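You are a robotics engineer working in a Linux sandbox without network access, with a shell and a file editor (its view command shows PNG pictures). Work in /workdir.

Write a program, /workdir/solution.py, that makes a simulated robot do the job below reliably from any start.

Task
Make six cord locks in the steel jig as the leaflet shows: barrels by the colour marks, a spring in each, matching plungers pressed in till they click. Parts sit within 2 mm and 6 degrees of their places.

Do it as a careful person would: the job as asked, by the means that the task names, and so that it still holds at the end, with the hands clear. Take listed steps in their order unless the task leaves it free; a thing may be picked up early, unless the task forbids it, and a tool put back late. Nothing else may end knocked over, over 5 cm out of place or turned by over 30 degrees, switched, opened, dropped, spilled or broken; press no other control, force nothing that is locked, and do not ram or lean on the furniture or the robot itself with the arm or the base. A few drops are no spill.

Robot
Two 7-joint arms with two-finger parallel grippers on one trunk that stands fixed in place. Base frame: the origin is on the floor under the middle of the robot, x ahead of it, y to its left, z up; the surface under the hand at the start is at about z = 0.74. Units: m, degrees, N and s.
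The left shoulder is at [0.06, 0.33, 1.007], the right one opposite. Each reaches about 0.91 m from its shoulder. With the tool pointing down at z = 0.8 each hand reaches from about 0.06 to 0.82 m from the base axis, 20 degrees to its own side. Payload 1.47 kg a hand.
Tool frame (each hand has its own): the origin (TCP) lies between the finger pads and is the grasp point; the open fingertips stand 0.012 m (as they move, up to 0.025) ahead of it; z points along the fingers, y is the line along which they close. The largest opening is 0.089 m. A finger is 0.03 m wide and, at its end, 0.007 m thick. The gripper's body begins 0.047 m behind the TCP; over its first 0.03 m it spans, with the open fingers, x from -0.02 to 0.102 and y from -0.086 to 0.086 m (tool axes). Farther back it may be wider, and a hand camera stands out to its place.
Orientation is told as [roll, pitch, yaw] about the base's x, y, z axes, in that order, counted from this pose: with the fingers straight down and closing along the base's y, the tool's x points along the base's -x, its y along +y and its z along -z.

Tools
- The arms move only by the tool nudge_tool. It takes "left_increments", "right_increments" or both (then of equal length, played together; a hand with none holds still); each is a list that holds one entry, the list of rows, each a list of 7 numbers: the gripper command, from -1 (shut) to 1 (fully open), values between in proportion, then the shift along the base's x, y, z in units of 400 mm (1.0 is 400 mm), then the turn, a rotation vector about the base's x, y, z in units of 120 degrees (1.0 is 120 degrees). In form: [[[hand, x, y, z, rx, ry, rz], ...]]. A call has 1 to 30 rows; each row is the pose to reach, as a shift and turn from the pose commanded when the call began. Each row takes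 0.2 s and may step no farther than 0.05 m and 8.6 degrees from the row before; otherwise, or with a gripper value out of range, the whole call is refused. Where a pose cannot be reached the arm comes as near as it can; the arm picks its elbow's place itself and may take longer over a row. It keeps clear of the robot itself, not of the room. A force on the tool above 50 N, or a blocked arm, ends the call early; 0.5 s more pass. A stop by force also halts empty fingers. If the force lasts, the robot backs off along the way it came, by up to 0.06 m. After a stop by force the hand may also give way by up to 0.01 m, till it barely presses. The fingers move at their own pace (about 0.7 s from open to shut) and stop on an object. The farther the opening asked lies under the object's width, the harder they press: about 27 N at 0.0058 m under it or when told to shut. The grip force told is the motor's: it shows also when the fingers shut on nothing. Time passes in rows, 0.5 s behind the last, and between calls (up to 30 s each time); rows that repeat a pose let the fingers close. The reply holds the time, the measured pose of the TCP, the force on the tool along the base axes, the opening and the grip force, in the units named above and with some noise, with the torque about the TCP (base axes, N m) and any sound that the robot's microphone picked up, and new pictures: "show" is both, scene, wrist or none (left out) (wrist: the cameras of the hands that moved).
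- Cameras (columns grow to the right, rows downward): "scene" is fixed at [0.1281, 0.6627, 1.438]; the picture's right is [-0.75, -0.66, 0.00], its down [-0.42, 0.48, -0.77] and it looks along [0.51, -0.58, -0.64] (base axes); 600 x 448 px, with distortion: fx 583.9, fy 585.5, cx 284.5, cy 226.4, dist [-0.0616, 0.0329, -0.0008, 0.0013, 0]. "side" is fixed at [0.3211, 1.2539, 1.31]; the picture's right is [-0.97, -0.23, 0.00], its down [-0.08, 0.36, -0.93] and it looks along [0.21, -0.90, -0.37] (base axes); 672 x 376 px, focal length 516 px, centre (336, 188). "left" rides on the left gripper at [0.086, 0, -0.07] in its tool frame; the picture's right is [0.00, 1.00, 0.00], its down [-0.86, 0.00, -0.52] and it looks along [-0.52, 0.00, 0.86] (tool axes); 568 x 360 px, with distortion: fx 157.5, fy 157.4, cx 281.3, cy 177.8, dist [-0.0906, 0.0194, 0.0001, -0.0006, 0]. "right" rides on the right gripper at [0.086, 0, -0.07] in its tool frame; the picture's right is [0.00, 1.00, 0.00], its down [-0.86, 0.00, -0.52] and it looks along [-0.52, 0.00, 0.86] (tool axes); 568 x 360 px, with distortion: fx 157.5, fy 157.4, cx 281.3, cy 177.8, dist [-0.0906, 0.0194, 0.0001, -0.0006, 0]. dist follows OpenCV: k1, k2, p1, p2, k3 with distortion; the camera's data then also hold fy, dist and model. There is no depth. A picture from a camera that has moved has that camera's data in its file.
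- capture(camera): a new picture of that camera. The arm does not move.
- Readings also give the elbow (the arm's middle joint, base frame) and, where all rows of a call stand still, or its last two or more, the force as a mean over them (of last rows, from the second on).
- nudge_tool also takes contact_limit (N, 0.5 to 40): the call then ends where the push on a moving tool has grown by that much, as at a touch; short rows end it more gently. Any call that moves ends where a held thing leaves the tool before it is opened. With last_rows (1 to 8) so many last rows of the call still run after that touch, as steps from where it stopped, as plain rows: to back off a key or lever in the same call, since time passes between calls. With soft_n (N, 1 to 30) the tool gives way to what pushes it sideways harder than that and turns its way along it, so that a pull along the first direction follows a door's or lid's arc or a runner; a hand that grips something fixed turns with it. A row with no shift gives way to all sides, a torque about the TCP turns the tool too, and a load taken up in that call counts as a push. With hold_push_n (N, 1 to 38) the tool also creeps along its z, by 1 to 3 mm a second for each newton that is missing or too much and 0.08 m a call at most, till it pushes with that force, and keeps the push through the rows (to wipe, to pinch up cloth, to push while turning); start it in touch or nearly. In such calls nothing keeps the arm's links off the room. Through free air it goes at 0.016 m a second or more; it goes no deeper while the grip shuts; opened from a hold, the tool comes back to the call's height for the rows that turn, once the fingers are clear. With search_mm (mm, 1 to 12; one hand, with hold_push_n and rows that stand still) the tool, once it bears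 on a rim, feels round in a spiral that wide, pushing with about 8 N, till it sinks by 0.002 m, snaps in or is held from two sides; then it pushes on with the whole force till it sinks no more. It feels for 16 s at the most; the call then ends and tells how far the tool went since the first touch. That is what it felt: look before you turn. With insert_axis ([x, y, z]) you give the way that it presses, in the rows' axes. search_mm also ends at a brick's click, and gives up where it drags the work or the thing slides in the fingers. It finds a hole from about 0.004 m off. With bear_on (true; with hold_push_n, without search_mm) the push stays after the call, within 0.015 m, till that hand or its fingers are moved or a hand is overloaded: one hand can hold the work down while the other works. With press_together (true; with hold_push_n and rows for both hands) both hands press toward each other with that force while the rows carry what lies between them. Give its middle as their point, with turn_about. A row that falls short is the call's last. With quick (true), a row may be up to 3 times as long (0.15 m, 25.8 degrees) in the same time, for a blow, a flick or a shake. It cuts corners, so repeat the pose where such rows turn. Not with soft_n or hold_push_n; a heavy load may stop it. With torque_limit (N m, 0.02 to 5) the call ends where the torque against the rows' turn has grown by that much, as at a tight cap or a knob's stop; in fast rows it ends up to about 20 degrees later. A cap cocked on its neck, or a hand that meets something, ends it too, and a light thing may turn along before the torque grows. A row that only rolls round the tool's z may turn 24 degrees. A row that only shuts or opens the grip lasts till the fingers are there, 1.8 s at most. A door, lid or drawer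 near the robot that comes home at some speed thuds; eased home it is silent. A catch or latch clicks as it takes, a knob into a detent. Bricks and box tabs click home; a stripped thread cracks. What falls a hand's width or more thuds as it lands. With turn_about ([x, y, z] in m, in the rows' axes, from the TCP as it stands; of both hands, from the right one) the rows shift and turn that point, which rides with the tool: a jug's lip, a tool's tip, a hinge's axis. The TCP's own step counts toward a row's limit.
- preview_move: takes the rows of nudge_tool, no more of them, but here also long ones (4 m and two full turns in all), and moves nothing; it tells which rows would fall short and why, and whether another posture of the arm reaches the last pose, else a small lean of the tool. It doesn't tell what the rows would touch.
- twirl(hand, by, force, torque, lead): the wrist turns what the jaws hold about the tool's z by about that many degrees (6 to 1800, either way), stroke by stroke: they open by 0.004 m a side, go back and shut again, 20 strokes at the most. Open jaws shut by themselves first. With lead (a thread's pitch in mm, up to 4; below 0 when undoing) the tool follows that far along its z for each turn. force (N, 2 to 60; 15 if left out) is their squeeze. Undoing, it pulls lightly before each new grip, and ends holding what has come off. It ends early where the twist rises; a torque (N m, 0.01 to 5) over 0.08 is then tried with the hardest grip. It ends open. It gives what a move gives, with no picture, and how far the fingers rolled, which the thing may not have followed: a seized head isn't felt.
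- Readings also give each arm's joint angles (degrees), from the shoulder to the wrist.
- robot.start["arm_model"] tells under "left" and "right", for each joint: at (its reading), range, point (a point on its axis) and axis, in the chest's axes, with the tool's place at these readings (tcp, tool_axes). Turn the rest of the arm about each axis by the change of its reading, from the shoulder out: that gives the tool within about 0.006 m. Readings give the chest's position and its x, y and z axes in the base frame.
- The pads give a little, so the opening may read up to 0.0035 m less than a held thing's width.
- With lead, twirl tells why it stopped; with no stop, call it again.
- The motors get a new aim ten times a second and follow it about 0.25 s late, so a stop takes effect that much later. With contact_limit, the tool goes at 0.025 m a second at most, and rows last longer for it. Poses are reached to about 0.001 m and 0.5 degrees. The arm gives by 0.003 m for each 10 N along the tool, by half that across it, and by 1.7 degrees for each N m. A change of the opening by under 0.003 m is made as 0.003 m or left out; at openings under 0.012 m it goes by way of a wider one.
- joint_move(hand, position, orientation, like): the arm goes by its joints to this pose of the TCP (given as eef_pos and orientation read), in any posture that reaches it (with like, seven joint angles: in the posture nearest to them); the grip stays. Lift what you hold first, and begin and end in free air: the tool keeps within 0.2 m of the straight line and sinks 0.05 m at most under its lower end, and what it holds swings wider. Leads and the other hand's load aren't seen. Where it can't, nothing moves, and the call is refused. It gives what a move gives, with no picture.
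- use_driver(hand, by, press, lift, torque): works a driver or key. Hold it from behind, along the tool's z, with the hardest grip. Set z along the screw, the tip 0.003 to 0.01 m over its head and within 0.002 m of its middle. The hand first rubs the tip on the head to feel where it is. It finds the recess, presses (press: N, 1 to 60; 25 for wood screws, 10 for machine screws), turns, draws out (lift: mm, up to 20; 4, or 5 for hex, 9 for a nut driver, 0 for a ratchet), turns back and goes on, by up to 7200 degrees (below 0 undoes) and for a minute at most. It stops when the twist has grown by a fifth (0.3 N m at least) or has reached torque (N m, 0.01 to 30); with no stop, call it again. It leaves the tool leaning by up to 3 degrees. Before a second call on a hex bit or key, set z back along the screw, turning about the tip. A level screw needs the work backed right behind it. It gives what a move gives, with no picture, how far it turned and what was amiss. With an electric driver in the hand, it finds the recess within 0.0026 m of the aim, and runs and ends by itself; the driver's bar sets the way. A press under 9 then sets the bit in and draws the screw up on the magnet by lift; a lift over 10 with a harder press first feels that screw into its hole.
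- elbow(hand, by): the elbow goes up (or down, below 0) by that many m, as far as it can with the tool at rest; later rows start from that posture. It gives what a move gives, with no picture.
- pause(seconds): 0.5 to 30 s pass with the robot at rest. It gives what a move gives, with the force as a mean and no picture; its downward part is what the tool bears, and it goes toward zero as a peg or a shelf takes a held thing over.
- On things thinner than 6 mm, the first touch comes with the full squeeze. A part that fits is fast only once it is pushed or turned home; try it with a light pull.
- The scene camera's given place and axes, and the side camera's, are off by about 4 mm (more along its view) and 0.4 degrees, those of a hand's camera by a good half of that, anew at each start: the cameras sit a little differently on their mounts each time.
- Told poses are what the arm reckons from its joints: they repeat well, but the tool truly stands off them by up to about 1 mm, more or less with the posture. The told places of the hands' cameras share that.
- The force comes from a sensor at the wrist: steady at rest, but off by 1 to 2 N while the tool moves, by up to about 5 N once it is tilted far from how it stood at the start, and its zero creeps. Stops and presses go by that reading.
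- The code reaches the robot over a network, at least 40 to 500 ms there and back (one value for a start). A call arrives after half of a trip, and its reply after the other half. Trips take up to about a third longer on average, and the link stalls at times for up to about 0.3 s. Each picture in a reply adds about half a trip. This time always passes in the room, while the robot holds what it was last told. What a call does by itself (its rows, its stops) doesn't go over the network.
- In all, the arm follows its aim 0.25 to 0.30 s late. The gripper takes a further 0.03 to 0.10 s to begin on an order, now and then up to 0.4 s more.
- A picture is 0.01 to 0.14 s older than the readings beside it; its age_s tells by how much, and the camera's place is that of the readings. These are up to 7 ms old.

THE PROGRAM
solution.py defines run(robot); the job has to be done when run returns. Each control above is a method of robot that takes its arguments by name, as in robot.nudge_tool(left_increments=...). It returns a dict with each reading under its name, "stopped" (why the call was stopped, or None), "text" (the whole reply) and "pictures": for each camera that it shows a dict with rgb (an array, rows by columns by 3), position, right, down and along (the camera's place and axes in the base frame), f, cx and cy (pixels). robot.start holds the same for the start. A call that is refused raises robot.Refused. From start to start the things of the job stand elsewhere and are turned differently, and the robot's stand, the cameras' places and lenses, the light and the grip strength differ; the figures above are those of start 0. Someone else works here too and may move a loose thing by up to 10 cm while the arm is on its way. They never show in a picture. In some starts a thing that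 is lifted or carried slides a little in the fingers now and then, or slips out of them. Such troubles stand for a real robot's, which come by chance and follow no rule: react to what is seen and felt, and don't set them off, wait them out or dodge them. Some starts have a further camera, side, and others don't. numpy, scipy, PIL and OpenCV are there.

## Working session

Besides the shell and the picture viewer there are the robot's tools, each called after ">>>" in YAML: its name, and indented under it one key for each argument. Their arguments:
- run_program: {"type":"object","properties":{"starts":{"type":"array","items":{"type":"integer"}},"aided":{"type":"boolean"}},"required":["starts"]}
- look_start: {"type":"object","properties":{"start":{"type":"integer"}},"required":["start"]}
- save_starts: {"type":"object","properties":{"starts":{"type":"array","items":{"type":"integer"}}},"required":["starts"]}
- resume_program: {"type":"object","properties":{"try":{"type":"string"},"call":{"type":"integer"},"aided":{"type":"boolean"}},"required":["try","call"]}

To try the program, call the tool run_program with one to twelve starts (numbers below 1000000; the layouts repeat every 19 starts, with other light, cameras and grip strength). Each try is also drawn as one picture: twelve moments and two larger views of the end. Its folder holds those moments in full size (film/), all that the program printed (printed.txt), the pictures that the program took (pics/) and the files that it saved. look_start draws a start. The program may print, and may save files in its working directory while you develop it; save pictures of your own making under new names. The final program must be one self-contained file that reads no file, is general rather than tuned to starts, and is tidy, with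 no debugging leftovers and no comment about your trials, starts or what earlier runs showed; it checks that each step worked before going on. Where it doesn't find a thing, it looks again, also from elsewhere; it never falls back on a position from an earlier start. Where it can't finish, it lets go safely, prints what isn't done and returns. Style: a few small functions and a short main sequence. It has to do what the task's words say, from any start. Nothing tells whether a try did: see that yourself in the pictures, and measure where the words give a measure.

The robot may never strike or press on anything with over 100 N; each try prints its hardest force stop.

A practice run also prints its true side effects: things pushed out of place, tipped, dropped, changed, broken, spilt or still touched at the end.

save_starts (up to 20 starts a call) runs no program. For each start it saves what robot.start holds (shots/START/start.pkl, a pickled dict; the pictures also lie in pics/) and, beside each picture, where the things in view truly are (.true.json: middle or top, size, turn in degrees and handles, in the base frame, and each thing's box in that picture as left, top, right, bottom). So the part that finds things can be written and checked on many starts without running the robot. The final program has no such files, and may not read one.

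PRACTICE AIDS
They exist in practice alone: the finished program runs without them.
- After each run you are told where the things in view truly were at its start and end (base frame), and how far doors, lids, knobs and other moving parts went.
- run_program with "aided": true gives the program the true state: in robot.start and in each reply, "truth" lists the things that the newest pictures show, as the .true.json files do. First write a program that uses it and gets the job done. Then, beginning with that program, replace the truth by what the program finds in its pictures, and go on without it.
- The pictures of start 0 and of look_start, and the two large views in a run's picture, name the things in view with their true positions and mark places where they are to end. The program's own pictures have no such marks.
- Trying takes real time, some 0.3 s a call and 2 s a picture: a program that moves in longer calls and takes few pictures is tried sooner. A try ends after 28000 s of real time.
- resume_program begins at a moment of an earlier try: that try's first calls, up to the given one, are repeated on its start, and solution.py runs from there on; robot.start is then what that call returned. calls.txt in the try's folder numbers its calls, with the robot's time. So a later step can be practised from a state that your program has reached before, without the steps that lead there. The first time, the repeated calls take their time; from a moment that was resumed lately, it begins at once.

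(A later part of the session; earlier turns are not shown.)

```bash
cd /workdir; cat src/a_shapes.py src/b_view.py
```

```text
"""Make six flat cord locks in the steel jig: barrels, then springs, then plungers.

The hand cameras find everything by fitting outlines of known shapes. A part
that lies on its side, or that no single grip can bring to its place, is first
set down on a clear spot between the arms. Lengths are in m, angles in degrees.
"""
from contextlib import suppress
from copy import copy
from dataclasses import dataclass, replace
from functools import lru_cache, partial
from itertools import product

import cv2
import numpy as np
from scipy.ndimage import binary_fill_holes
from scipy.spatial.transform import Rotation

MM = 0.001
UP = np.array([0.0, 0.0, 1.0])
TABLE = 0.74
BOARD_TOP, SLOT_FLOOR = TABLE + 14 * MM, TABLE + 7 * MM
JIG_TOP, POCKET_FLOOR = TABLE + 20 * MM, TABLE + 10 * MM
BARREL_TOP = POCKET_FLOOR + 30 * MM
OTHER, GREEN, RED, YELLOW, BLUE, DARK, PALE, WIRE = range(8)
COLOURS = {RED: "red", YELLOW: "yellow", BLUE: "blue"}


# ---------------------------------------------------------------- poses and shapes

def turn(axis, degrees):
    c, s = np.cos(np.radians(degrees)), np.sin(np.radians(degrees))
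    return np.roll([[1, 0, 0], [0, c, -s], [0, s, c]], "xyz".index(axis), (0, 1))


def frame(axes=np.eye(3), origin=(0, 0, 0)):
    pose = np.eye(4)
    pose[:3, :3], pose[:3, 3] = axes, origin
    return pose


def apply(pose, points):
    return np.asarray(points) @ pose[:3, :3].T + pose[:3, 3]


def shifted(pose, shift):
    return frame(pose[:3, :3], pose[:3, 3] + shift)


def bearing(vector):
    return np.degrees(np.arctan2(vector[1], vector[0]))


def apart(a, b):
    """Distance between two points as seen from above."""
    return np.hypot(a[0] - b[0], a[1] - b[1])


def box(xs, ys, zs):
    return np.array(list(product(xs, ys, zs)), float) * MM


def lattice(xs, ys, zs, pitch):
    return box(*(np.linspace(low, high, int(abs(high - low) / pitch) + 2) for low, high in (xs, ys, zs)))


def prism(length, width, heights, radius, centre=(0, 0)):
    """Corner points of an upright prism with rounded edges; sizes in mm."""
    arc = np.radians([0, 22.5, 45, 67.5, 90])
    corner = np.c_[length / 2 + radius * (np.cos(arc) - 1), width / 2 + radius * (np.sin(arc) - 1)]
    ring = np.vstack([corner * sign for sign in product((1, -1), repeat=2)]) + centre
    return np.vstack([np.c_[ring, np.full(len(ring), z)] for z in heights]) * MM


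@dataclass(eq=False)
class Kind:
    name: str
    solids: list     # convex pieces about the middle: x is the long way, z is up
    rests: list      # the ways it can lie on a level surface, upright first
    grip: float      # the height over its middle at which it is pinched
    depth: float     # how far below that the fingers may reach
    lean: float      # set down leaning by this much, it still rights itself
    seat: float      # the height of its middle when it is let go in the jig

    @property
    def points(self):
        return np.vstack(self.solids)


BARREL = Kind("barrel", [prism(26, 18, (-15, 15), 5)],
              [np.eye(3), turn("x", 90), turn("y", 90)], 7 * MM, 9 * MM, 8, BARREL_TOP - 15 * MM)
SPRING = Kind("spring", [prism(10, 10, (-9, 9), 5)],
              [np.eye(3), turn("x", 90)], 4.5 * MM, 5 * MM, 10, BARREL_TOP + 2.5 * MM)
PLUNGER = Kind("plunger", [prism(26, 18, (5, 14), 5), prism(18, 10, (-14, 5), 2)],
               [np.eye(3), turn("x", 79), turn("y", 79), turn("x", 180)], 9.5 * MM, 9 * MM, 0, BARREL_TOP + 6 * MM)
STAGES = [BARREL, SPRING, PLUNGER]
EMPTY, WITH_BARREL, WITH_SPRING, WITH_PLUNGER, JAMMED = range(5)   # what a pocket holds
# a barrel's mouth and cord holes: middle, outward direction, outline about the middle, area in square mm
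OPENINGS = [(15 * MM * UP, UP, prism(19, 11, [0], 2), 200)] + [
    (np.array([0, 9 * side, 6]) * MM, (0, side, 0), prism(6, 6, [0], 3)[:, [0, 2, 1]], 28) for side in (1, -1)]
JIG = prism(276, 62, (-20, 0), 4)
POCKETS = np.array([(44 * i - 110, 6, 0) for i in range(6)]) * MM
MARKS = [prism(23, 11.5, [0], 3, (44 * i - 110, -19)) for i in range(6)]
BOARD_SIZE = (146 * MM, 200 * MM)
CAMERA = np.array([86, 0, -70]) * MM
BODY = np.vstack([lattice((15, 104), (-28, 28), (-90, -47), 15), lattice((-55, 42), (-42, 42), (-200, -77), 17)])
WRIST = np.vstack([lattice((-76, -76), (-90, 90), (-247, -247), 12) + turn("y", -angle)[:, 2] * 60 * MM
                   for angle in range(0, 121, 10)])


@dataclass(eq=False)
class Part:
    kind: Kind
    colour: int
    pose: np.ndarray
    surface: float = TABLE   # the level below which it can't be seen
    quality: float = 1.0     # how well it matches the pictures, from 0 to 1
    looks: int = 0           # how often it was seen from close by
    jammed: bool = False     # whether it is a barrel with a spring stuck aslant in it

    @property
    def place(self):
        return self.pose[:3, 3]

    @property
    def top(self):
        """The direction of the end that is to be turned up: a jammed barrel has to be emptied."""
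        return self.pose[:3, 2] * (-1 if self.jammed else 1)

    @property
    def upright(self):
        return (abs(self.top[2]) if self.kind is SPRING else self.top[2]) > 0.96

    @property
    def on_jig(self):
        return self.surface == JIG_TOP

    @property
    def doubtful(self):
        return self.quality < (0.62 if self.kind is SPRING else 0.75)

    @property
    def puzzling(self):
        """Whether close looks at it have disagreed, as they do when it leans on something."""
        return self.looks > 1

    @property
    def reversed(self):
        return replace(self, pose=self.pose @ frame(turn("x", 180)))

    @property
    def model(self):
        return [(solid, self.colour) for solid in self.kind.solids]

    @property
    def solids(self):
        return [np.maximum(apply(self.pose, solid), (-9, -9, self.surface)) for solid in self.kind.solids]


def resting(kind, axes, place, floor):
    """The pose of a part that is turned so and touches a level floor."""
    return frame(axes, (place[0], place[1], floor - (kind.points @ axes[2]).min()))


def reach_of_tips(width):
    """How far the fingertips stand ahead of the TCP: they swing on 55 mm links."""
    return (np.sqrt(55 ** 2 - (width / MM / 2 - 8.9) ** 2) - 30.5) * MM


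@lru_cache(64)
def fingers(width):
    """Boxes round the fingers and their links, in the tool's frame."""
    gap, tip = width / MM / 2, reach_of_tips(width) / MM
    pieces = []
    for side in (1, -1):
        pieces += [lattice((-15, 15), (side * gap, side * (gap + 7)), (tip - 17, tip), 4),
                   lattice((-15, 15), (side * gap, side * (gap + 11)), (tip - 40, tip - 17), 7),
                   np.vstack([lattice((-19, 19), (side * gap, side * (gap + 28)), (tip - 60, tip - 42), 12),
                              lattice((-19, 19), (side * 10, side * (gap + 46)), (tip - 78, -60), 12)])]
    return pieces


def tool_pose(aim):
    """An aim is x, y, z, the heading of the camera's side, and the fingers' tilt toward that heading."""
    return frame(turn("z", aim[3]) @ turn("y", -aim[4]) @ np.diag([1, -1, -1]), aim[:3])


def raised(aim, height):
    return aim + (0, 0, height, 0, 0)


def wrapped(angle, period=360):
    return (angle + period / 2) % period - period / 2


# ---------------------------------------------------------------- pictures

def chroma(rgb):
    """Red and blue against green, as logarithms that don't change with brightness."""
    level = np.log(rgb + 4)
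    return level[..., 0] - level[..., 1], level[..., 2] - level[..., 1]


def balanced(rgb):
    """Take out cast and exposure: roughly by the white gripper, then by the green table."""
    rgb = rgb.astype(np.float32)
    rough = rgb[:200] / np.median(rgb[320:350, 250:310], (0, 1)) * 150
    red, blue = chroma(rough)
    table = rgb[:200][(abs(red + 0.15) < 0.08) & (abs(blue + 0.04) < 0.12) & (rgb[:200, :, 1] > 50)]
    seen = np.median(table, 0) if len(table) > 2000 else np.median(rgb[320:350, 250:310], (0, 1)) * (0.86, 1, 0.96)
    return (rgb * np.array([139, 160, 139]) / seen).astype(np.float32)


def labelled(rgb, hand):
    """Each pixel's colour class."""
    red, blue = chroma(cv2.GaussianBlur(rgb, (0, 0), 0.6))
    hue, strength = np.degrees(np.arctan2(blue + 0.05, red)), np.hypot(red, blue + 0.05)
    red, blue = chroma(cv2.GaussianBlur(rgb, (0, 0), 1.0))
    green, level = -(red + blue) / 2, cv2.GaussianBlur(rgb[..., 1], (0, 0), 0.6)
    label = np.select([(strength > 0.35) & (abs(hue + 5) < 25),
                       (strength > 0.45) & (abs(hue + 86) < 10),
                       (strength > 0.30) & (abs(hue - 133) < 25),
                       (green > 0.085) & (green < 0.26) & (abs(red - blue) < 0.17) & (level > 45),
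                       (strength < 0.3) & (level < 95), strength < 0.2],
                      [RED, YELLOW, BLUE, GREEN, DARK, PALE], OTHER).astype(np.uint8)
    for colour in COLOURS:
        label[binary_fill_holes(label == colour) & np.isin(label, (OTHER, DARK))] = colour
    label[wiry(rgb, np.where(strength > 0.28, 0, green)) & ~grown(strength > 0.28, 2) & ~hand] = WIRE
    return label


def wiry(rgb, green):
    """Small patches that are greyer and darker than the table, or lighter than the black board, round them."""
    def peaks(kind, radius):
        return cv2.GaussianBlur(cv2.morphologyEx(level, kind, disc(radius)), (0, 0), 1.1)

    level, green = np.log(cv2.GaussianBlur(rgb.mean(2), (0, 0), 0.6) + 4), green.clip(0, 0.16)
    table = cv2.morphologyEx(green, cv2.MORPH_CLOSE, disc(10))
    greyer = cv2.GaussianBlur(table - green, (0, 0), 0.8) / 0.028 + peaks(cv2.MORPH_BLACKHAT, 5) / 0.35 > 1
    lighter = (peaks(cv2.MORPH_TOPHAT, 3) > 0.08) & (cv2.morphologyEx(level, cv2.MORPH_OPEN, disc(8)) < np.log(110))
    return binary_fill_holes(cv2.morphologyEx(np.uint8(np.where(table > 0.1, greyer, lighter)), cv2.MORPH_CLOSE, disc(1)))


def disc(radius):
    return cv2.getStructuringElement(cv2.MORPH_ELLIPSE, (2 * int(round(radius)) + 1,) * 2)


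def grown(mask, radius):
    return cv2.dilate(mask.astype(np.uint8), disc(radius)) > 0


def fill(canvas, corners, value=1):
    hull = cv2.convexHull(np.int32(np.clip(corners, -4000, 4000) * 16))
    cv2.fillConvexPoly(canvas, hull, value, cv2.LINE_8, 4)
    return canvas


def sample(image, pixels, how=cv2.INTER_LINEAR):
    flat = np.float32(pixels).reshape(-1, pixels.shape[-2], 2)
    values = cv2.remap(image, flat[..., 0], flat[..., 1], how)
    return values.reshape(pixels.shape[:-1] + image.shape[2:])


class View:
    """A hand camera's picture, with each pixel's colour class and the camera's pose."""

    def __init__(self, picture, tool, width, mount):
        axes = np.column_stack([picture["right"], picture["down"], picture["along"]])
        self.shot, self.pose = (picture, tool, width), frame(axes, picture["position"]) @ mount
        self.focal = np.array([picture["f"], picture.get("fy", picture["f"])])
        self.centre = np.array([picture["cx"], picture["cy"]])
        self.dist = np.asarray(picture.get("dist", np.zeros(5)), float)
        self.rgb = balanced(picture["rgb"])
        hand = grown(self.covered([apply(tool, piece) for piece in fingers(width)]), 1.6)
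        hand[285:] = True
        self.label, self.open = labelled(self.rgb, hand), np.uint8(~hand)

    @property
    def eye(self):
        return self.pose[:3, 3]

    def project(self, points):
        x, y, z = np.moveaxis((points - self.eye) @ self.pose[:3, :3], -1, 0)
        x, y = x / np.maximum(z, 0.005), y / np.maximum(z, 0.005)
        k1, k2, p1, p2, k3 = self.dist
        r2 = np.minimum(x * x + y * y, 9)
        radial = 1 + r2 * (k1 + r2 * (k2 + r2 * k3))
        return np.stack([x * radial + 2 * p1 * x * y + p2 * (r2 + 2 * x * x),
                         y * radial + 2 * p2 * x * y + p1 * (r2 + 2 * y * y)], -1) * self.focal + self.centre

    def ground(self, pixel, height):
        """The point at this height that the pixel shows."""
        plain = cv2.undistortPoints(np.float64([[(pixel - self.centre) / self.focal]]), np.eye(3), self.dist)
        ray = self.pose[:3, :3] @ np.append(plain[0, 0], 1)
        return self.eye + ray * (height - self.eye[2]) / min(ray[2], -0.01)

    def covered(self, solids):
        mask = np.zeros(self.rgb.shape[:2], np.uint8)
        for solid in solids:
            fill(mask, self.project(solid))
        return mask > 0

    def without(self, solids, margin=1):
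        """This view with these things left out of it."""
        rest = copy(self)
        rest.open = self.open & ~grown(self.covered(solids), margin)
        return rest

    def read(self, points):
        """The colour class at each point, and whether the picture shows the point."""
        pixels = self.project(points)
        return sample(self.label, pixels, cv2.INTER_NEAREST), sample(self.open, pixels, cv2.INTER_NEAREST) > 0

    def colours(self, points):
        return sample(self.rgb, self.project(points))

    def slant(self, point):
        """How far from straight down the camera looks at the point."""
        return np.degrees(np.arctan2(apart(point, self.eye), self.eye[2] - point[2]))

    def scale(self, point):
        return self.focal[0] / ((point - self.eye) @ self.pose[:3, 2])


# ---------------------------------------------------------------- fitting outlines

def rim(view, solid, pose):
    """Points along a convex piece's outline, and the outward direction at each in the picture."""
    pixels = view.project(apply(pose, solid))
    order = cv2.convexHull(np.float32(pixels), returnPoints=False).ravel()
    order = np.append(order, order[0])
    sides = np.diff(pixels[order], axis=0)
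    lengths = np.hypot(*sides.T) + 1e-9
    ends = np.append(0, np.cumsum(lengths))
    steps = np.linspace(0, ends[-1], int(np.clip(ends[-1] / 1.5, 8, 300)), endpoint=False)
    points = np.column_stack([np.interp(steps, ends, solid[order, k]) for k in range(3)])
    along = (sides / lengths[:, None])[np.searchsorted(ends, steps, "right") - 1]
    return points, along[:, ::-1] * (1, -1)


def edges(view, model, pose, reach):
    """Outline points, their directions and where the picture has each edge, within reach pixels."""
    found, steps = [], np.linspace(-reach, reach, 13)
    for solid, colour in model:
        points, normals = rim(view, solid, pose)
        pixels = view.project(apply(pose, points))
        probes = pixels[:, None] + normals[:, None] * steps[:, None]
        colours, labels = sample(view.rgb, probes), sample(view.label, probes, cv2.INTER_NEAREST)
        inside, outside = colours[:, :2].mean(1), colours[:, -2:].mean(1)
        contrast = ((inside - outside) ** 2).sum(1) + 1e-6
        share = ((colours - outside[:, None]) * (inside - outside)[:, None]).sum(2) / contrast[:, None]
        offset = (share.clip(0, 1).mean(1) - 0.5) * 13 * (steps[1] - steps[0])
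        good = (labels[:, 0] == colour) & (labels[:, -1] != colour) & (contrast > 20 ** 2)
        good &= sample(view.open, probes, cv2.INTER_NEAREST).all(1)
        found.append(np.c_[points, normals, (pixels * normals).sum(1) + offset][good])
    return np.vstack(found)


def moved(pose, change):
    return frame(Rotation.from_rotvec(change[3:], degrees=True).as_matrix() @ pose[:3, :3], pose[:3, 3] + change[:3] * MM)


def refine(views, model, pose, give, reaches=(4, 3, 2.5, 2.5)):
    """Move a model till its outline meets the edges in the views; also count the edge points that agree.

    give says how freely it may shift (mm) and turn about x, y and z.
    """
    change, misses = np.zeros(6), np.zeros(0)
    for reach in reaches:
        seen = [(view, edges(view, model, moved(pose, change), reach)) for view in views]

        def misfit(trial):
            now = moved(pose, trial)
            return np.concatenate([(view.project(apply(now, e[:, :3])) * e[:, 3:5]).sum(1) - e[:, 5] for view, e in seen])

        start, first = change, misfit(change)
        slope = np.column_stack([(misfit(start + 0.01 * unit) - first) / 0.01 for unit in np.eye(6)])
        misses, prior = first, np.diag(1 / np.square(give))
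        for _ in range(4):
            weighted = slope.T / (1 + (5 * misses / reach) ** 2)
            change = start - np.linalg.solve(weighted @ slope + prior, weighted @ first + prior @ start)
            misses = first + slope @ (change - start)
    return moved(pose, change), int((abs(misses) < 0.7).sum())


def mount_error(views):
    """How the camera sits on the hand against its supposed place, from the outlines of the fingertips."""
    _, tool, width = views[0].shot
    hand, tip, gap = np.linalg.inv(views[0].pose) @ tool, reach_of_tips(width) / MM - 1, width / MM / 2
    model = [(apply(hand, box((-15, 15), (side * gap, side * (gap + 7.3)), (tip - 16, tip))), DARK) for side in (1, -1)]
    plain = [copy(view) for view in views]
    for view in plain:
        view.pose, view.open = np.eye(4), np.ones_like(view.open)
        view.label = np.uint8(np.where(view.rgb.max(2) < 95, DARK, OTHER))
    return np.linalg.inv(refine(plain, model, np.eye(4), (2.5, 2.5, 2.5, 0.25, 0.25, 0.25), (8, 5, 3, 2.5, 2.5))[0])
```

```bash
cd /workdir; cat src/c_scene.py src/d_arm.py
```

```text
# ---------------------------------------------------------------- the table as seen from above

CELL, CORNER, CELLS = 2 * MM, np.array([0.1, -0.66]), (480, 740)
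CELL_GRID = np.stack(np.indices(CELLS)[::-1], -1)


def cell_of(points):
    """Map pixels (column, row) of points; rows run along x."""
    return ((np.asarray(points)[..., :2] - CORNER) / CELL)[..., ::-1]


def point_of(cells, height):
    places = np.asarray(cells)[..., ::-1] * CELL + CORNER
    return np.concatenate([places, np.full(places.shape[:-1] + (1,), height)], -1)


def lookup(chart, points):
    cells = np.rint(cell_of(points)).astype(int)
    return chart[cells[..., 1].clip(0, CELLS[0] - 1), cells[..., 0].clip(0, CELLS[1] - 1)]


def footprint(solid):
    return fill(np.zeros(CELLS, np.uint8), cell_of(solid)) > 0


def fused(views, height, hidden=()):
    """For each cell at this height, the share of the views that show each colour class there."""
    points = point_of(CELL_GRID, height).astype(np.float32)
    votes = np.zeros(CELLS + (8,), np.float32)
    for view in views:
        steep = (view.eye[2] - height) / np.linalg.norm(points - view.eye, axis=2)
        near = np.nonzero(steep > 0.5)
        pixels = np.rint(view.project(points[near])).astype(int)
        shown = np.pad(view.without(hidden, 3).open, 1)
        columns, rows = (pixels + 1).clip(0, np.array(shown.shape[::-1]) - 1).T
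        votes[near + (np.pad(view.label, 1)[rows, columns],)] += shown[rows, columns] * steep[near] ** 4
    return votes / (votes.sum(2, keepdims=True) + 1e-6)


def patches(mask, smallest, largest, height):
    """The middles of the patches whose area, in square mm, lies between the two."""
    _, _, stats, middles = cv2.connectedComponentsWithStats(np.uint8(mask))
    areas = stats[1:, cv2.CC_STAT_AREA] * (CELL / MM) ** 2
    return point_of(middles[1:][(areas >= smallest) & (areas <= largest)], height)


def find_jig(views):
    """The jig's pose and the colours of its marks: six coloured patches in a row on a pale bar."""
    share = fused(views, JIG_TOP)
    colours = share[..., list(COLOURS)]
    marks = np.array([mark.mean(0) for mark in MARKS])
    steel = box(range(-132, 133, 44), (-19, 6, 24), [0])
    beside = np.vstack([box(range(-110, 111, 44), (-45, 45), [0]), box((-152, 152), (-20, 20), [0])])
    tests = [(colours.max(2), marks, 1), (share[..., PALE] + share[..., WIRE], steel, 1), (share[..., PALE], beside, -1)]
    seeds = patches(colours.max(2) > 0.5, 100, 600, JIG_TOP)
    best, pose = 1.2, None
    for yaw in np.arange(0, 360, 1.5) if len(seeds) else ():
        axes = turn("z", yaw)
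        origins = (seeds[:, None] - marks @ axes.T).reshape(-1, 1, 3)
        scores = sum(sign * lookup(chart, origins + spots @ axes.T).mean(1) for chart, spots, sign in tests)
        if scores.max() > best:
            best, pose = scores.max(), frame(axes, origins[scores.argmax(), 0])
    if pose is None:
        return None
    return Jig(pose, [list(COLOURS)[lookup(colours, apply(pose, mark * 0.5 + mark.mean(0) * 0.5)).sum(0).argmax()]
                      for mark in MARKS]).seen_in(views, (6, 4, 3, 2.5))


@dataclass(eq=False)
class Jig:
    pose: np.ndarray
    colours: list

    def seen_in(self, views, reaches=(4, 3, 2.5, 2.5)):
        """The jig as these views show it, or None if its marks aren't where they were."""
        pose, agreed = refine(views, list(zip(MARKS, self.colours)), self.pose, (8, 8, 1.5, 0.2, 0.2, 4), reaches)
        level = frame(turn("z", bearing(pose[:, 0])), (*pose[:2, 3], JIG_TOP))
        return Jig(level, self.colours) if agreed > 40 else None

    def pocket(self, index):
        return apply(self.pose, POCKETS[index])


def find_board(views):
    """The black board as a list of one solid, or of none."""
    dark = binary_fill_holes(fused(views, BOARD_TOP)[..., DARK] > 0.5)
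    outlines = cv2.findContours(np.uint8(opened(dark, disc(4))), cv2.RETR_EXTERNAL, cv2.CHAIN_APPROX_SIMPLE)[0]
    for outline in outlines:
        rectangle = cv2.minAreaRect(outline)
        if np.allclose(np.sort(rectangle[1]) * CELL, BOARD_SIZE, rtol=0.15):
            return [np.vstack([point_of(cv2.boxPoints(rectangle), height) for height in (TABLE, BOARD_TOP)])]
    return []


def opened(mask, shape):
    return cv2.morphologyEx(cv2.morphologyEx(np.uint8(mask), cv2.MORPH_CLOSE, disc(1)), cv2.MORPH_OPEN, shape) > 0


def clutter(views, known):
    """Heights of whatever else stands on the table: low things, and leaflets that lean back."""
    share = fused(views, TABLE + 5 * MM, known)
    past_edge = np.maximum.accumulate(opened(share[..., GREEN] > 0.5, disc(2)))
    taken = opened((share.sum(2) > 0.5) & (share[..., GREEN] < 0.2) & past_edge, disc(2))
    pale = taken & (share[..., PALE] + share[..., WIRE] > 0.4) & (point_of(CELL_GRID, 0)[..., 0] > 0.71)
    ramp = np.cumsum(np.maximum.accumulate(opened(pale, np.ones((5, 25)))), 0) * CELL * 1.9
    return np.float32(TABLE + np.select([ramp > 0, taken, ~past_edge], [np.minimum(ramp + 3 * MM, 0.3), 34 * MM, -0.1]))


def bulk(heights, radius):
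    """The cells that lie off the table, or in things so wide that a disc of this many cells fits them."""
    return opened(abs(heights - TABLE) > MM, disc(radius))


# ---------------------------------------------------------------- telling parts

PATCH = 45


class Patch:
    """What a view shows round a point, flattened onto the level of that point at 1 mm a pixel."""

    def __init__(self, view, point, colour):
        self.eye, self.point = view.eye, point
        steps = np.arange(-PATCH, PATCH + 1) * MM
        points = point + np.stack([*np.meshgrid(steps, steps), np.zeros((len(steps),) * 2)], -1)
        pixels = view.project(points)
        self.shown = sample(view.open, pixels, cv2.INTER_NEAREST).astype(np.float32)
        self.colour = sample(np.float32(view.label == colour), pixels) * self.shown
        rivals = grown(np.isin(view.label, [c for c in COLOURS if c != colour]), 3 * (colour == WIRE))
        self.clear = self.shown * (1 - 0.8 * sample(np.float32(rivals), pixels))
        self.evidence = 2 * self.colour - self.clear

    def drawn(self, solids, inset=0.4):
        canvas = np.zeros(self.shown.shape, np.uint8)
        for solid in solids:
            flat = self.eye + (solid - self.eye) * ((self.point[2] - self.eye[2]) / (solid[:, 2:] - self.eye[2]))
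            flat = (flat - self.point)[:, :2] / MM + PATCH
            fill(canvas, flat - inset * np.sign(flat - flat.mean(0)))
        return canvas

    def fit(self, part):
        """How well the part's outline holds the colour, which ends a little inside the true edge."""
        return max((self.evidence * self.drawn(part.solids, inset)).sum() for inset in (0.4, 0.9, 1.4, 1.9))

    def overlap(self, part):
        """Areas that the part's outline and its colour have in common and cover together; the share that is shown."""
        drawn = self.drawn(part.solids)
        together = np.maximum(self.colour, drawn * self.clear) * grown(drawn, 5)
        return (self.colour * drawn).sum(), together.sum(), (self.shown * drawn).sum() / (drawn.sum() + 1)


def hollowness(view, barrel):
    """How far a view bears out a barrel's openings: their area times their darkness against their rims."""
    total, sight = 0, (view.eye - barrel.place) @ barrel.pose[:3, :3] / np.linalg.norm(view.eye - barrel.place)
    for middle, outward, outline, area in OPENINGS:
        rims = outline * (1 + 2.2 * MM / np.linalg.norm(outline, axis=1, keepdims=True))
        inner, outer = (np.median(view.colours(apply(barrel.pose, middle + ring)).max(-1)) + 10 for ring in (0.4 * outline, rims))
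        total += area * (sight @ outward) * (np.log(outer / inner) - 0.25) * (sight @ outward > 0.15)
    return total


def guesses(colour, point, floors):
    """Every way in which a part of this colour can rest at the point."""
    for kind, floor in product([SPRING] if colour == WIRE else [BARREL, PLUNGER], floors):
        surface = {SLOT_FLOOR: BOARD_TOP, POCKET_FLOOR: JIG_TOP}.get(floor, floor)
        if surface > floor and (kind is BARREL) != (floor == POCKET_FLOOR):
            continue
        for rest in kind.rests[:1] if surface > floor else kind.rests[floor == BOARD_TOP:]:
            standing = abs(rest[2, 2]) > 0.9
            period = {BARREL: (180, 180), SPRING: (180, 15), PLUNGER: (360, 180)}[kind][int(standing)]
            for yaw in range(0, period, 15):
                yield Part(kind, colour, resting(kind, turn("z", yaw) @ rest, point, floor), surface)


def candidates(views, flats, colour, point, floors, search=10):
    """The few guesses whose outlines fit best, each moved to where it does so; barrels both ways round."""
    scored, chosen = [], {}
    for part in guesses(colour, point, floors):
        fit = sum(cv2.matchTemplate(flat.evidence, np.float32(flat.drawn(part.solids)[search:-search, search:-search]),
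                                    cv2.TM_CCORR) for flat in flats)
        _, score, _, shift = cv2.minMaxLoc(fit)
        scored.append((score, replace(part, pose=shifted(part.pose, np.append(np.subtract(shift, search), 0) * MM))))
    for _, part in sorted(scored, key=lambda entry: -entry[0]):
        chosen.setdefault((part.kind, round(part.place[2] / MM)), part)
    if colour == WIRE:
        return list(chosen.values())[:1]
    parts = [replace(part, pose=refine(views, part.model, part.pose, (3, 3, 0.3, 0.1, 0.1, 8), (3, 2.5, 2.5))[0])
             for part in list(chosen.values())[:4]]
    return parts + [part.reversed for part in parts if part.kind is BARREL]


def identify(views, colour, point, floors, expected=None):
    """The part that best explains the colour near a point, in doubt the expected one; None if no view shows the point."""
    def merit(part):
        alike = expected is not None and part.kind is expected.kind
        return (sum(flat.fit(part) for flat in flats) + sum(hollowness(view, part) for view in views if part.kind is BARREL)
                + (alike and 30 + 18 * part.pose[:3, 2] @ expected.pose[:3, 2]))

    views = sorted((view for view in views if view.slant(point) < 58 and view.read(point[None])[1]),
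                   key=lambda view: view.slant(point))[:3]
    if not views:
        return None
    flats = [Patch(view, np.append(point[:2], TABLE + 15 * MM), colour) for view in views]
    part = max(candidates(views, flats, colour, point, floors), key=merit)
    common, together, shown = np.transpose([flat.overlap(part) for flat in flats])
    return replace(part, quality=common.sum() / (together.sum() + 1) * min(shown.max() + 0.1, 1))


def likely(part):
    return part is not None and part.quality > (0.5 if part.kind is SPRING else 0.62)


def convincing(part):
    return likely(part) and (part.kind is SPRING or part.on_jig or not part.doubtful)


def find_parts(views, colours, floors_at, hidden, barred):
    """The loose parts of these colours that the views show outside the barred cells, the surest first."""
    shares = [(height, fused(views, height, hidden)) for height in (TABLE + 16 * MM, TABLE + 6 * MM, TABLE + 28 * MM)]
    found, parts = [], []
    for colour, (height, share) in product(colours, shares):
        least, most, level = (20, 500, 0.5) if colour == WIRE else (100, 2500, 0.6)
        for point in patches(share[..., colour] > level, least, most, height):
            if not lookup(barred, point) and all(apart(part.place, point) > 5 * MM for part in found):
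                found += filter(likely, [identify(views, colour, point, floors_at(point))])
    for part in sorted(found, key=lambda part: -part.quality):
        if all(apart(part.place, other.place) > (11 if part.kind is SPRING else 17) * MM for other in parts):
            parts.append(part)
    return parts


def contents(view, pose, colour, expected):
    """What a view from above shows in the pocket with this pose, in doubt what is expected there."""
    wall, bore = prism(22, 14, [20], 3), box((-6, -3, 0, 3, 6), (-2, 0, 2), [20])
    if (view.read(apply(pose, wall))[0] == colour).mean() < 0.3:
        return EMPTY
    inner, outer = (view.colours(apply(pose, points)) for points in (bore, wall))
    if (view.read(apply(pose, bore))[0] == colour).all() and inner.mean() > 0.85 * outer.mean():
        return WITH_PLUNGER
    peak, inside, ring, beside = wire_in(view, pose, np.median(outer, 0))
    if peak > 60 and ring - beside < 0.46 * peak:
        return JAMMED
    return WITH_SPRING if ring - inside > (0 if expected >= WITH_SPRING else 3) else WITH_BARREL


def wire_in(view, pose, paint):
    """The grey that wire adds to a bore's paint: at its peak, and inside, on and beside the best ring.

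    A seated spring shows as a ring, a jammed one as a streak, and the empty seat as a dull disc.
    """
    def grey(points):
        colours = view.colours(apply(pose, points))
        return (colours.min(-1) * paint.max() - colours.max(-1) * paint.min()) / (np.ptp(paint) + 1)

    circle = np.array([turn("z", angle)[:, 0] for angle in range(-15, 345, 15)]) * MM
    middles = lattice((-2.5, 2.5), (-2, 2), (10, 10), 0.5)[::2, None]
    inside, ring, outside = (grey(middles + radius * circle) for radius in (1.5, 4.3, 7.3))
    inside, ring, beside = inside.mean(1), ring.mean(1), np.maximum(outside[:, :3].mean(1), outside[:, 12:15].mean(1))
    best = (ring - beside).argmax()
    return np.percentile(grey(lattice((-9.5, 9.5), (-5.5, 5.5), (10, 10), 0.5)), 97), inside[best], ring[best], beside[best]


def lean_of(view, pose, lock):
    """Where and how far the colour of the parts in a pocket sticks out of their upright outline."""
    grid = lattice((-22, 22), (-14, 14), (20, 20), 0.7)
    outline = np.uint8(view.covered([solid for part in lock for solid in part.solids]))
    due = sample(outline, view.project(apply(pose, grid)), cv2.INTER_NEAREST) > 0
    shown = view.read(apply(pose, grid))[0] == lock[0].colour
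    low, high = np.percentile(grid[shown], (2, 98), 0) - np.percentile(grid[due], (2, 98), 0)
    return pose[:3, :3] @ (low.clip(max=0) + high.clip(min=0))


# ---------------------------------------------------------------- the arms

OPEN, CRUISE = 0.0888, 0.856
POSTURE, UNWOUND = np.array([[0, 10, 0, 110, 0, 80, 0], [0, -30, 0, 120, 0, 30, 0]], float)


class Trouble(Exception):
    """A step did not go as planned."""


class Arm:
    def __init__(self, robot, side):
        self.robot, self.side, self.sign = robot, side, 1 if side == "left" else -1
        self.shoulder = np.array([0.06, 0.33 * self.sign, 1.007])
        self.home = np.array([0.38, 0.47 * self.sign, 0.96, 0, 0])
        self.reply, self.opening, self.mount, self.clicked = robot.start, OPEN, np.eye(4), False
        self.load, self.tilt = None, 0   # the held part in the tool's frame, and the tilt at which it was taken
        self.straighten()

    def linkage(self, angles):
        """How the tool moves when the joints turn from their first readings to these."""
        model, motion = self.robot.start["arm_model"][self.side], np.eye(4)
        pivots = np.add(model["point"], self.robot.start["chest position"])
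        for pivot, axis, change in zip(pivots, np.array(model["axis"]), np.subtract(angles, model["at"])):
            axes = Rotation.from_rotvec(axis * change, degrees=True).as_matrix()
            motion = motion @ frame(axes, pivot - axes @ pivot)
        return motion

    def swing(self, pose, like):
        """Bring the tool to a pose by the joints, in the posture that is nearest to this one."""
        turned = Rotation.from_matrix(pose[:3, :3] @ np.diag([-1, 1, -1])).as_euler("xyz", degrees=True)
        self.reply = self.robot.joint_move(hand=self.side, position=pose[:3, 3].tolist(), orientation=turned.tolist(),
                                           like=like.tolist())

    def straighten(self):
        """Go home, into the posture that leaves the joints the most room; a wound-up arm first unwinds in steps."""
        try:
            self.swing(tool_pose(self.home), POSTURE)
        except self.robot.Refused:
            first = np.linalg.inv(self.linkage(self.angles)) @ self.tool
            for angles in np.linspace(self.angles, UNWOUND, 7)[1:]:
                with suppress(self.robot.Refused):
                    self.swing(self.linkage(angles) @ first, angles)
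            self.swing(tool_pose(self.home), POSTURE)
        self.aim = self.home.copy()

    @property
    def angles(self):
        return np.array(self.reply[self.side + "_joint angles"])

    @property
    def contorted(self):
        return (abs(self.angles[[0, 2, 4]]) > (75, 75, 115)).any()

    @property
    def tool(self):
        turned = Rotation.from_euler("xyz", self.reply[self.side + "_orientation"], degrees=True).as_matrix()
        return frame(turned @ np.diag([-1, 1, -1]), self.reply[self.side + "_eef_pos"])

    @property
    def width(self):
        return self.reply[self.side + "_width"]

    @property
    def held(self):
        """The part in the fingers, where it now is."""
        return replace(self.load, pose=self.tool @ self.load.pose)

    def unwound(self, aim):
        """The same aim, with its heading counted from the arm's outward direction."""
        outward = bearing(aim[:3] - self.shoulder)
        return np.array([*aim[:3], outward + wrapped(aim[3] - outward), aim[4]])

    def strain(self, aim):
        """How awkward an aim is for the arm; infinite if it is beyond it."""
        along = tool_pose(aim)[:3, 2]
        wrist = aim[:3] - 0.2468 * along - self.shoulder
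        stretch = np.hypot(wrist @ along, np.linalg.norm(np.cross(wrist, along)) - 0.076)
        twist, across = abs(wrapped(aim[3] - bearing(aim[:3] - self.shoulder))), -self.sign * aim[1]
        on_trunk = -self.sign * wrist[1] - wrist[0] > 0.29
        if not 0.2 < stretch < 0.636 or twist > 135 or across > 0.25 or on_trunk or not -31 <= aim[4] <= 61:
            return np.inf
        limits = [stretch - 0.6, 0.24 + aim[4] / 500 - stretch, 0.22 - apart(wrist, -self.shoulder), across / 4]
        return abs(aim[4]) / 20 + (twist / 100) ** 2 + np.maximum(limits, 0).sum() / 0.025

    def send(self, shifts, turns, **options):
        grip = np.full((len(shifts), 1), self.opening / OPEN * 2 - 1)
        rows = np.hstack([grip, shifts / 0.4, turns / 120]).tolist()
        self.reply = self.robot.nudge_tool(**{self.side + "_increments": [rows]}, **options)
        place, self.clicked = self.tool[:3, 3], self.clicked or "snap" in self.reply["text"]
        self.aim = np.append(place + (self.aim[:3] + shifts[-1] - place).clip(-0.0006, 0.0006), self.aim[3:])

    def go(self, *aims):
        """Move through these aims in straight lines."""
        steps = [self.aim]
        for aim in aims:
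            way = aim - steps[-1]
            count = np.ceil(max(np.linalg.norm(way[:3]) / 0.04, abs(way[3:]).sum() / 7, 1e-3))
            steps += list(np.linspace(steps[-1], aim, int(count) + 1)[1:])
        for batch in np.array_split(steps[1:] + steps[-1:], len(steps) // 22 + 1):
            turns = Rotation.from_matrix([tool_pose(aim)[:3, :3] @ self.tool[:3, :3].T for aim in batch])
            self.send(batch[:, :3] - self.aim[:3], turns.as_rotvec(degrees=True))
            axis = self.tool[:3, 0]
            self.aim[3:] = batch[-1, 3] + wrapped(bearing(axis) - batch[-1, 3]), np.degrees(np.arcsin(axis[2]))
            if self.reply["stopped"]:
                raise Trouble("the move was stopped: " + self.reply["stopped"])
        if not np.allclose(self.tool, tool_pose(aims[-1]), atol=(0.04, 0.04, 0.04, 0.003)):
            raise Trouble("the hand fell short of its aim")

    def shift(self, vector, pace=0.02, **options):
        """Move by so much as the hand stands, in steps no longer than the pace."""
        shifts = np.linspace(np.zeros(3), vector, int(min(np.linalg.norm(vector) / pace + 2, 30)))[1:]
        self.send(shifts, 0 * shifts, **options)

    def rise(self, height):
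        self.shift(height * UP)

    def push(self, height, force, pace):
        """Go straight down to this height, or till the hand meets this force; how far above it the hand ends."""
        self.shift((height - self.aim[2]) * UP, pace, contact_limit=force)
        return self.aim[2] - height

    def lower(self, height, pace):
        """Go down gently; an early touch counts only if it is felt twice."""
        short = self.push(height, 4, pace)
        return short if short < 5 * MM else self.push(height, 4, pace)

    def feel(self, height):
        """Feel round for the hole under the held part and push it in; how far above this height the hand ends."""
        self.send(np.zeros((3, 3)), np.zeros((3, 3)), hold_push_n=9, search_mm=5, insert_axis=[0, 0, -1])
        return self.aim[2] - height

    def grip(self, opening):
        self.opening = opening
        self.send(np.zeros((3, 3)), np.zeros((3, 3)))

    def look(self):
        picture = self.robot.capture(camera=self.side)["pictures"][self.side]
        return View(picture, self.tool, self.width, self.mount)
```

```bash
cd /workdir; cat src/e_plan.py; cat src/z_debug.py
```

```text
# ---------------------------------------------------------------- choosing grips

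PLAY = 9 * MM
TILTS = (-10, -2, 0, 2, 10, 20, 30, 40, 50, 60)   # any tilt but 0 holds a part near the pads' lower edge

# strokes beside and between the barrels: from and to (mm on the jig), the hand's angle to the jig, its opening
STROKES = [((-160, -24), (150, -24), 60, 0), ((-160, 36), (150, 36), 120, 0)] + [
    ((x, -25), (x, 55), 90, 37 * MM) for x in (-110, -22, 66, 110)]


class Relief:
    """The heights of the things on the table, to keep a hand off them."""

    def __init__(self, heights, solids):
        for solid in solids:
            heights = np.where(footprint(solid), np.maximum(heights, np.float32(solid[:, 2].max())), heights)
        self.tight, self.roomy = cv2.dilate(heights, disc(1)), cv2.dilate(heights, disc(3))

    def crowding(self, aim, opening):
        """Nothing where the hand has room, something where it has little, infinite where it would touch."""
        points = apply(tool_pose(aim), np.vstack(fingers(round(opening, 3)) + [BODY] + [WRIST] * int(aim[4] > 35)))
        if (lookup(self.tight, points) > points[:, 2]).any():
            return np.inf
        return 2.0 * (lookup(self.roomy, points) > points[:, 2]).any()


def headings(part):
    """The headings at which level jaws lie flat against the part."""
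    if part.kind is SPRING and part.upright:
        return list(range(0, 360, 15))
    return [bearing(axis) + side for axis in part.pose[:3, :3].T if abs(axis[2]) < 0.3 for side in (90, -90)]


def faced(part, heading):
    """A spring has no top: count as its top the upper end, or the one that points away from this heading."""
    if part.kind is SPRING and part.pose[:3, 2] @ (turn("z", heading)[:, 0] - 2 * UP) > 0:
        return part.reversed
    return part


def pinch(part, heading, tilt, edgewise=False):
    """The aim at which the pads hold the part, if need be with their very edge, and its width between them."""
    points, axes = apply(part.pose, part.kind.points), tool_pose((0, 0, 0, heading, tilt))[:3, :3]
    across, end = points @ axes[:, 1], faced(part, heading).top
    spot = part.place + (UP if part.kind is BARREL and end[2] < -0.7 else end) * part.kind.grip
    spot += axes[:, 1] * ((across.max() + across.min()) / 2 - spot @ axes[:, 1])
    depth, (sine, _, cosine) = min(spot[2] - points[:, 2].min() - 1.5 * MM, part.kind.depth), abs(axes[2])
    inset = 1.5 * MM if edgewise else depth / (sine + cosine)
    on_pad = (np.sign(tilt) * (inset - 15 * MM), 0, reach_of_tips(np.ptp(across)) - (depth - inset * sine) / cosine)
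    return aim_for(on_pad, spot, heading, tilt), np.ptp(across)


def aim_for(riding, point, heading, tilt):
    """The aim that brings a point that rides with the tool to this point."""
    return np.array([*(point - tool_pose((0, 0, 0, heading, tilt))[:3, :3] @ riding), heading, tilt])


def in_hand(part, aim):
    return replace(part, pose=np.linalg.inv(tool_pose(aim)) @ faced(part, aim[3]).pose, surface=-np.inf)


@dataclass(eq=False)
class Way:
    """A way to stand over something of this width with a hand."""
    cost: float
    arm: Arm
    aim: np.ndarray
    width: float
    edgewise: bool = False   # whether the pads hold it only with their edge
    askew: bool = False      # whether they close on its corners, which does to get it out of a tight place

    def resembles(self, arm, aim):
        return (arm is self.arm and apart(aim, self.aim) < 0.03
                and abs(wrapped(aim[3] - self.aim[3])) < 40 and abs(aim[4] - self.aim[4]) < 15)


def cheapest(ways):
    return min((way for way in ways if way and way.cost < np.inf), key=lambda way: way.cost, default=None)


class Planner:
    """Weighs the ways to take one part and to put it somewhere; a way like one that has failed costs more."""

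    def __init__(self, arms, relief, failures):
        self.arms, self.relief, self.failures = arms, relief, failures
        self.sequel = lru_cache(None)(self.sequel)

    def way(self, arm, aim, width, extra=0):
        cost = arm.strain(aim) + extra + 3 * sum(way.resembles(arm, aim) for way in self.failures)
        if cost < np.inf:
            cost += self.relief.crowding(aim, width + PLAY)
        return Way(cost, arm, arm.unwound(aim), width)

    def grip(self, part, put, askew=False):
        """The way to take the part that costs least, together with the way that put finds to put it down."""
        ways, best = [], None
        for heading, tilt, edgewise in product(range(0, 360, 15) if askew else headings(part), TILTS, (False, True)):
            aim, width = pinch(part, heading, tilt, edgewise)
            ways += [replace(self.way(arm, aim, width, 6 * edgewise), edgewise=edgewise, askew=askew) for arm in self.arms]
        for way in sorted(ways, key=lambda way: way.cost):
            if way.cost >= (best.cost if best else np.inf):
                break
            then = put(way.arm, in_hand(part, way.aim), way.width, way.aim[4])
            best = cheapest([best, then and replace(way, cost=way.cost + then.cost)])
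        return best

    def into(self, jig, pocket, arm, load, width, tilt):
        """The best way to bring an upright part to its place in the jig.

        A spring jams unless it is let go in the middle of the oblong bore, so the jaws should close along that.
        """
        middle = np.append(jig.pocket(pocket)[:2], load.kind.seat)
        if load.kind is SPRING:
            turns = [(angle, 4 * abs(np.cos(np.radians(angle)))) for angle in range(0, 360, 30)]
        else:
            turns = [(angle + 90 * (width > 22 * MM), 0) for angle in (0, 180)]
        return cheapest(self.way(arm, aim_for(load.place, middle, bearing(jig.pose[:, 0]) + angle, tilt), width, extra)
                        for angle, extra in turns)

    def upon(self, jig, pocket):
        """The best way to stand on a plunger in the jig with the lowest edge of the shut fingertips."""
        top, ways = np.append(jig.pocket(pocket)[:2], PLUNGER.seat + 14 * MM), []
        for arm, angle, tilt in product(self.arms, range(0, 360, 90), range(0, 61, 10)):
            edge = (-15 * MM * np.sign(tilt), 0, reach_of_tips(0))
            aim = aim_for(edge, top, bearing(jig.pose[:, 0]) + angle, tilt)
            ways.append(self.way(arm, aim, 0, tilt / 20 + 0.7 * (apart(aim, arm.aim) > 0.15)))
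        return cheapest(ways)

    def around(self, part, lean):
        """The best way to close the jaws on a part in the jig, along its lean if that can be done."""
        return cheapest(self.way(arm, *pinch(part, heading, tilt), 3 * abs(np.cos(np.radians(heading - bearing(lean)))))
                        for arm, heading, tilt in product(self.arms, headings(part), range(0, 31, 10)))

    def sequel(self, x, y, heading):
        """What it will cost to stand up a part that is left lying here with its foot toward this heading."""
        aim = np.array([x, y, TABLE + 0.03, heading, TILTS[-1]])
        return min([self.way(arm, aim, 0.02).cost for arm in self.arms] + [15])

    def onto(self, spots, arm, load, width, tilt):
        """The best way to set a part down on one of these spots: upright, or else a step nearer to that."""
        up = tool_pose((0, 0, 0, 0, tilt))[:3, :3] @ load.top
        lean, slack = np.degrees(np.arctan2(up[0], up[2])), load.kind.lean
        if up[2] < -0.7:
            swings = [(80, 0), (-80, 0), (60, 1), (-60, 1)]
        elif abs(up[1]) > 0.7:
            swings = [(0, 7)]
        else:
            swings = [(lean, 0), (lean - np.sign(lean) * slack, 1.5)] + [(0, 7)] * int(abs(lean) > 60)
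        ways = []
        for (swing, extra), heading, spot in product(swings, range(0, 360, 45), spots):
            axes = tool_pose((0, 0, 0, heading, tilt + swing))[:3, :3]
            pose = resting(load.kind, axes @ load.pose[:3, :3], spot, TABLE)
            aim = aim_for(load.place, pose[:3, 3], heading, tilt + swing)
            drop = max(TABLE + 1.5 * MM - aim[2] - (fingers(round(width, 3))[0] @ axes[2]).min(), 0)
            top = axes @ load.top
            if drop < (5 * MM if top[2] > 0.9 else 15 * MM):
                later = 0 if top[2] > 0.9 else self.sequel(*spot[:2], round(bearing(-top) / 15) * 15)
                later += arm.strain(np.append(aim[:4], tilt)) - tilt / 20 if load.jammed and top[2] > 0.7 else 0
                ways.append(self.way(arm, raised(aim, drop), width, extra + drop / 0.003 + later))
        return cheapest(ways)

    def along(self, jig, start, end, angle, opening):
        """The ways over as much of a stroke as one hand can make with its fingertips just off the jig."""
        points = apply(jig.pose, np.linspace((*start, 4), (*end, 4), 12) * MM)
        tips, strokes = reach_of_tips(opening) * UP, []
        for arm, heading in product(self.arms, bearing(jig.pose[:, 0]) + np.array([angle, angle + 180])):
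            ways = [self.way(arm, aim_for(tips, point, heading, 0), opening - PLAY) for point in points]
            strokes.append([way for way in ways if way.cost < np.inf])
        return max(strokes, key=lambda ways: (len(ways), -sum(way.cost for way in ways)))


# ======== development logging (not part of the final program)
import pickle as _pk, time as _tm, traceback as _tb
_LOG = open("log.txt", "w")
_S = dict(n=0, truth=None, t0=_tm.time(), view=0)
def _log(*a):
    print(f"[{_S['n']}]", *a, file=_LOG, flush=True)
def _mm(p): return np.round(np.asarray(p)[:3] * 1000, 1).tolist()
def _aim(a): return _mm(a) + np.round(a[3:]).tolist()
def _part(p): return "None" if p is None else f"{p.kind.name}{p.colour}@{_mm(p.place)} up={np.round(p.pose[:3,2],2).tolist()} yaw={bearing(p.pose[:,0]):.0f}"
def _true(p, kind=None):
    T = [t for t in _S["truth"] or [] if (kind or "l") in t["name"] and "jig" not in t["name"]]
    if not T: return ""
    t = min(T, key=lambda t: np.linalg.norm(np.array(t["centre"]) - p))
    return f"TRUE {t['name'][:4]}{t['name'][-7:]} d={_mm(np.array(t['centre']) - p)} yaw={t['yaw']} tilt={t['tilt']}"
class _Robot:
    def __init__(s, r): s.r, s.Refused, s.start = r, r.Refused, r.start
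    def __getattr__(s, name):
        def f(**k):
            _S["n"] += 1
            t = _tm.time(); r = getattr(s.r, name)(**k); _S[name] = _S.get(name, 0) + _tm.time() - t
            if r.get("truth"): _S["truth"] = r["truth"]; _S["all"] = (_S.get("all", []) + [r["truth"]] * (name == "capture"))[-12:]
            extra = [l[:150] for l in r["text"].split("\n") if not l.startswith(("left_", "right_", "chest", "time_s", "truth", "picture")) and l.strip()
                     and "changed by as much" not in l and "joints allow" not in l]
            if extra and name != "capture": _log("   reply:", extra)
            return r
        return f
_look = Arm.look
def _l(self):
    r = self.robot.capture(camera=self.side); pic = r["pictures"][self.side]
    meta = dict(pic={k: v for k, v in pic.items() if k != "rgb"}, tool=self.tool, w=self.width, mount=self.mount, side=self.side, truth=r.get("truth"),
                load=None if not self.load else (self.load.kind.name, self.load.colour, self.load.pose), png=cv2.imencode(".png", pic["rgb"])[1])
    _pk.dump(meta, open(f"v{_S['n']:04d}.pkl", "wb"))
    if self.load and r.get("truth"): _log("   in hand", _true(self.held.place, self.load.kind.name), "w", round(self.width * 1000, 1))
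    return View(pic, self.tool, self.width, self.mount)
Arm.look = _l
def _wrap(owner, name, after):
    old = getattr(owner, name) if owner else globals()[name]
    def new(*a, **k):
        r = old(*a, **k); after(r, *a, **k); return r
    setattr(owner, name, new) if owner else globals().__setitem__(name, new)
def _survey(r, b):
    _log("survey jig", _mm(b.jig.pose[:, 3]), round(bearing(b.jig.pose[:, 0]), 1), b.jig.colours, "board", len(b.board), "progress", b.progress,
         {k.name: sum(p.kind is k for p in b.parts) for k in STAGES}, "mounts", [_mm(a.mount[:, 3]) for a in b.arms])
    _log("   ", "; ".join(f"{p.kind.name[0]}{p.colour}{'' if p.upright else 'L'}({p.place[0]*1000:.0f},{p.place[1]*1000:.0f})" for p in b.parts))
    T = {}
    for t in sum(_S.get("all", []), []):
        if any(k in t["name"] for k in ("barrel", "spring", "plunger")): T[t["name"], tuple(np.round(np.array(t["centre"]) * 200))] = t
    T = [t for t in T.values() if not (t["tilt"] % 180 < 6 and any(apart(t["centre"], b.jig.pocket(i)) < 0.004 and b.progress[i] > [k.name in t["name"] for k in STAGES].index(True) for i in range(6)))]
    bad = [f"MISSED {t['name'][:4]}{t['name'][-7:]}{_mm(t['centre'])}t{t['tilt']}" for t in T if not any(apart(t["centre"], p.place) < 0.01 and p.kind.name in t["name"] for p in b.parts)]
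    bad += [f"PHANTOM {p.kind.name}{p.colour}{_mm(p.place)[:2]}q{p.quality:.2f}" for p in b.parts if T and p.place[0] < 0.86 and not any(apart(t["centre"], p.place) < 0.01 and p.kind.name in t["name"] for t in T)]
    if bad: _log("   ", *bad)
    cv2.imwrite(f"h{_S['n']:04d}.png", np.uint8(np.sqrt((b.relief().tight - TABLE).clip(0) / 0.3) * 255)[::-1, ::-1])
_wrap(Bench, "survey", _survey)
_wrap(None, "choose", lambda r, b, k: _log("CHOOSE", *(["nothing"] if r is None else [_part(r[0]), f"q={r[0].quality:.2f}", r[1].arm.side, _aim(r[1].aim), f"cost {r[1].cost:.1f} pocket", r[2]])))
_wrap(Arm, "go", lambda r, a, *aims: _log("   go", a.side[0], _aim(a.aim), "J", np.round(a.reply[a.side + "_joint angles"]).astype(int).tolist()))
_go = Arm.go
def _g(a, *aims):
    start = _aim(a.aim), a.reply[a.side + "_joint angles"]
    try: _go(a, *aims)
    except Trouble:
        _log("   GO FAILED", a.side, start, "->", [_aim(x) for x in aims], "at", _aim(a.aim), a.reply[a.side + "_orientation"], a.reply[a.side + "_joint angles"], a.reply["text"][-300:].replace("\n", "|")); raise
Arm.go = _g
_wrap(None, "lean_of", lambda r, v, p, lock: np.linalg.norm(r) > 0.0015 and _log("   lean", _mm(r)))
_wrap(None, "line_up", lambda r, b, a, aim, i: _log("   line_up", _mm(r - aim)))
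_wrap(Arm, "straighten", lambda r, a: _log("   straighten", a.side[0], "J", np.round(a.reply[a.side + "_joint angles"]).astype(int).tolist()))
_wrap(Arm, "feel", lambda r, a, h: _log(f"   feel short={r*1000:.1f}", _aim(a.aim)))
_wrap(None, "identify", lambda r, views, *a, **k: len(views) <= 3 and _log("   seen", _part(r), f"q={r.quality:.2f} " + _true(r.place, r.kind.name) if r else ""))
_wrap(Arm, "push", lambda r, a, h, f, p: _log(f"   lower f={f} short={r*1000:.1f}", _aim(a.aim), "F", a.reply[a.side + "_force"], "stop" if a.reply["stopped"] else "", "w", round(a.width * 1000, 1)))
_wrap(None, "inspect", lambda r, b, a, aim, i: _log("   inspect", i, "->", r, _true(b.fitted(STAGES[r - 1], i).place, STAGES[r - 1].name) if r and not a.load else ""))
_print = print
def print(*a, **k):
    if "file" not in k: _log(*a); a = (f"[{_S['n']}]",) + tuple(str(x)[:110] for x in a)
    _print(*a, **k)
_run = run
def run(robot):
    try: _run(_Robot(robot))
    except Exception: _log(_tb.format_exc()); raise
    print("calls", _S["n"], "real s", round(_tm.time() - _S["t0"]), "moves", round(_S["nudge_tool"]), "pics", round(_S["capture"]))
```

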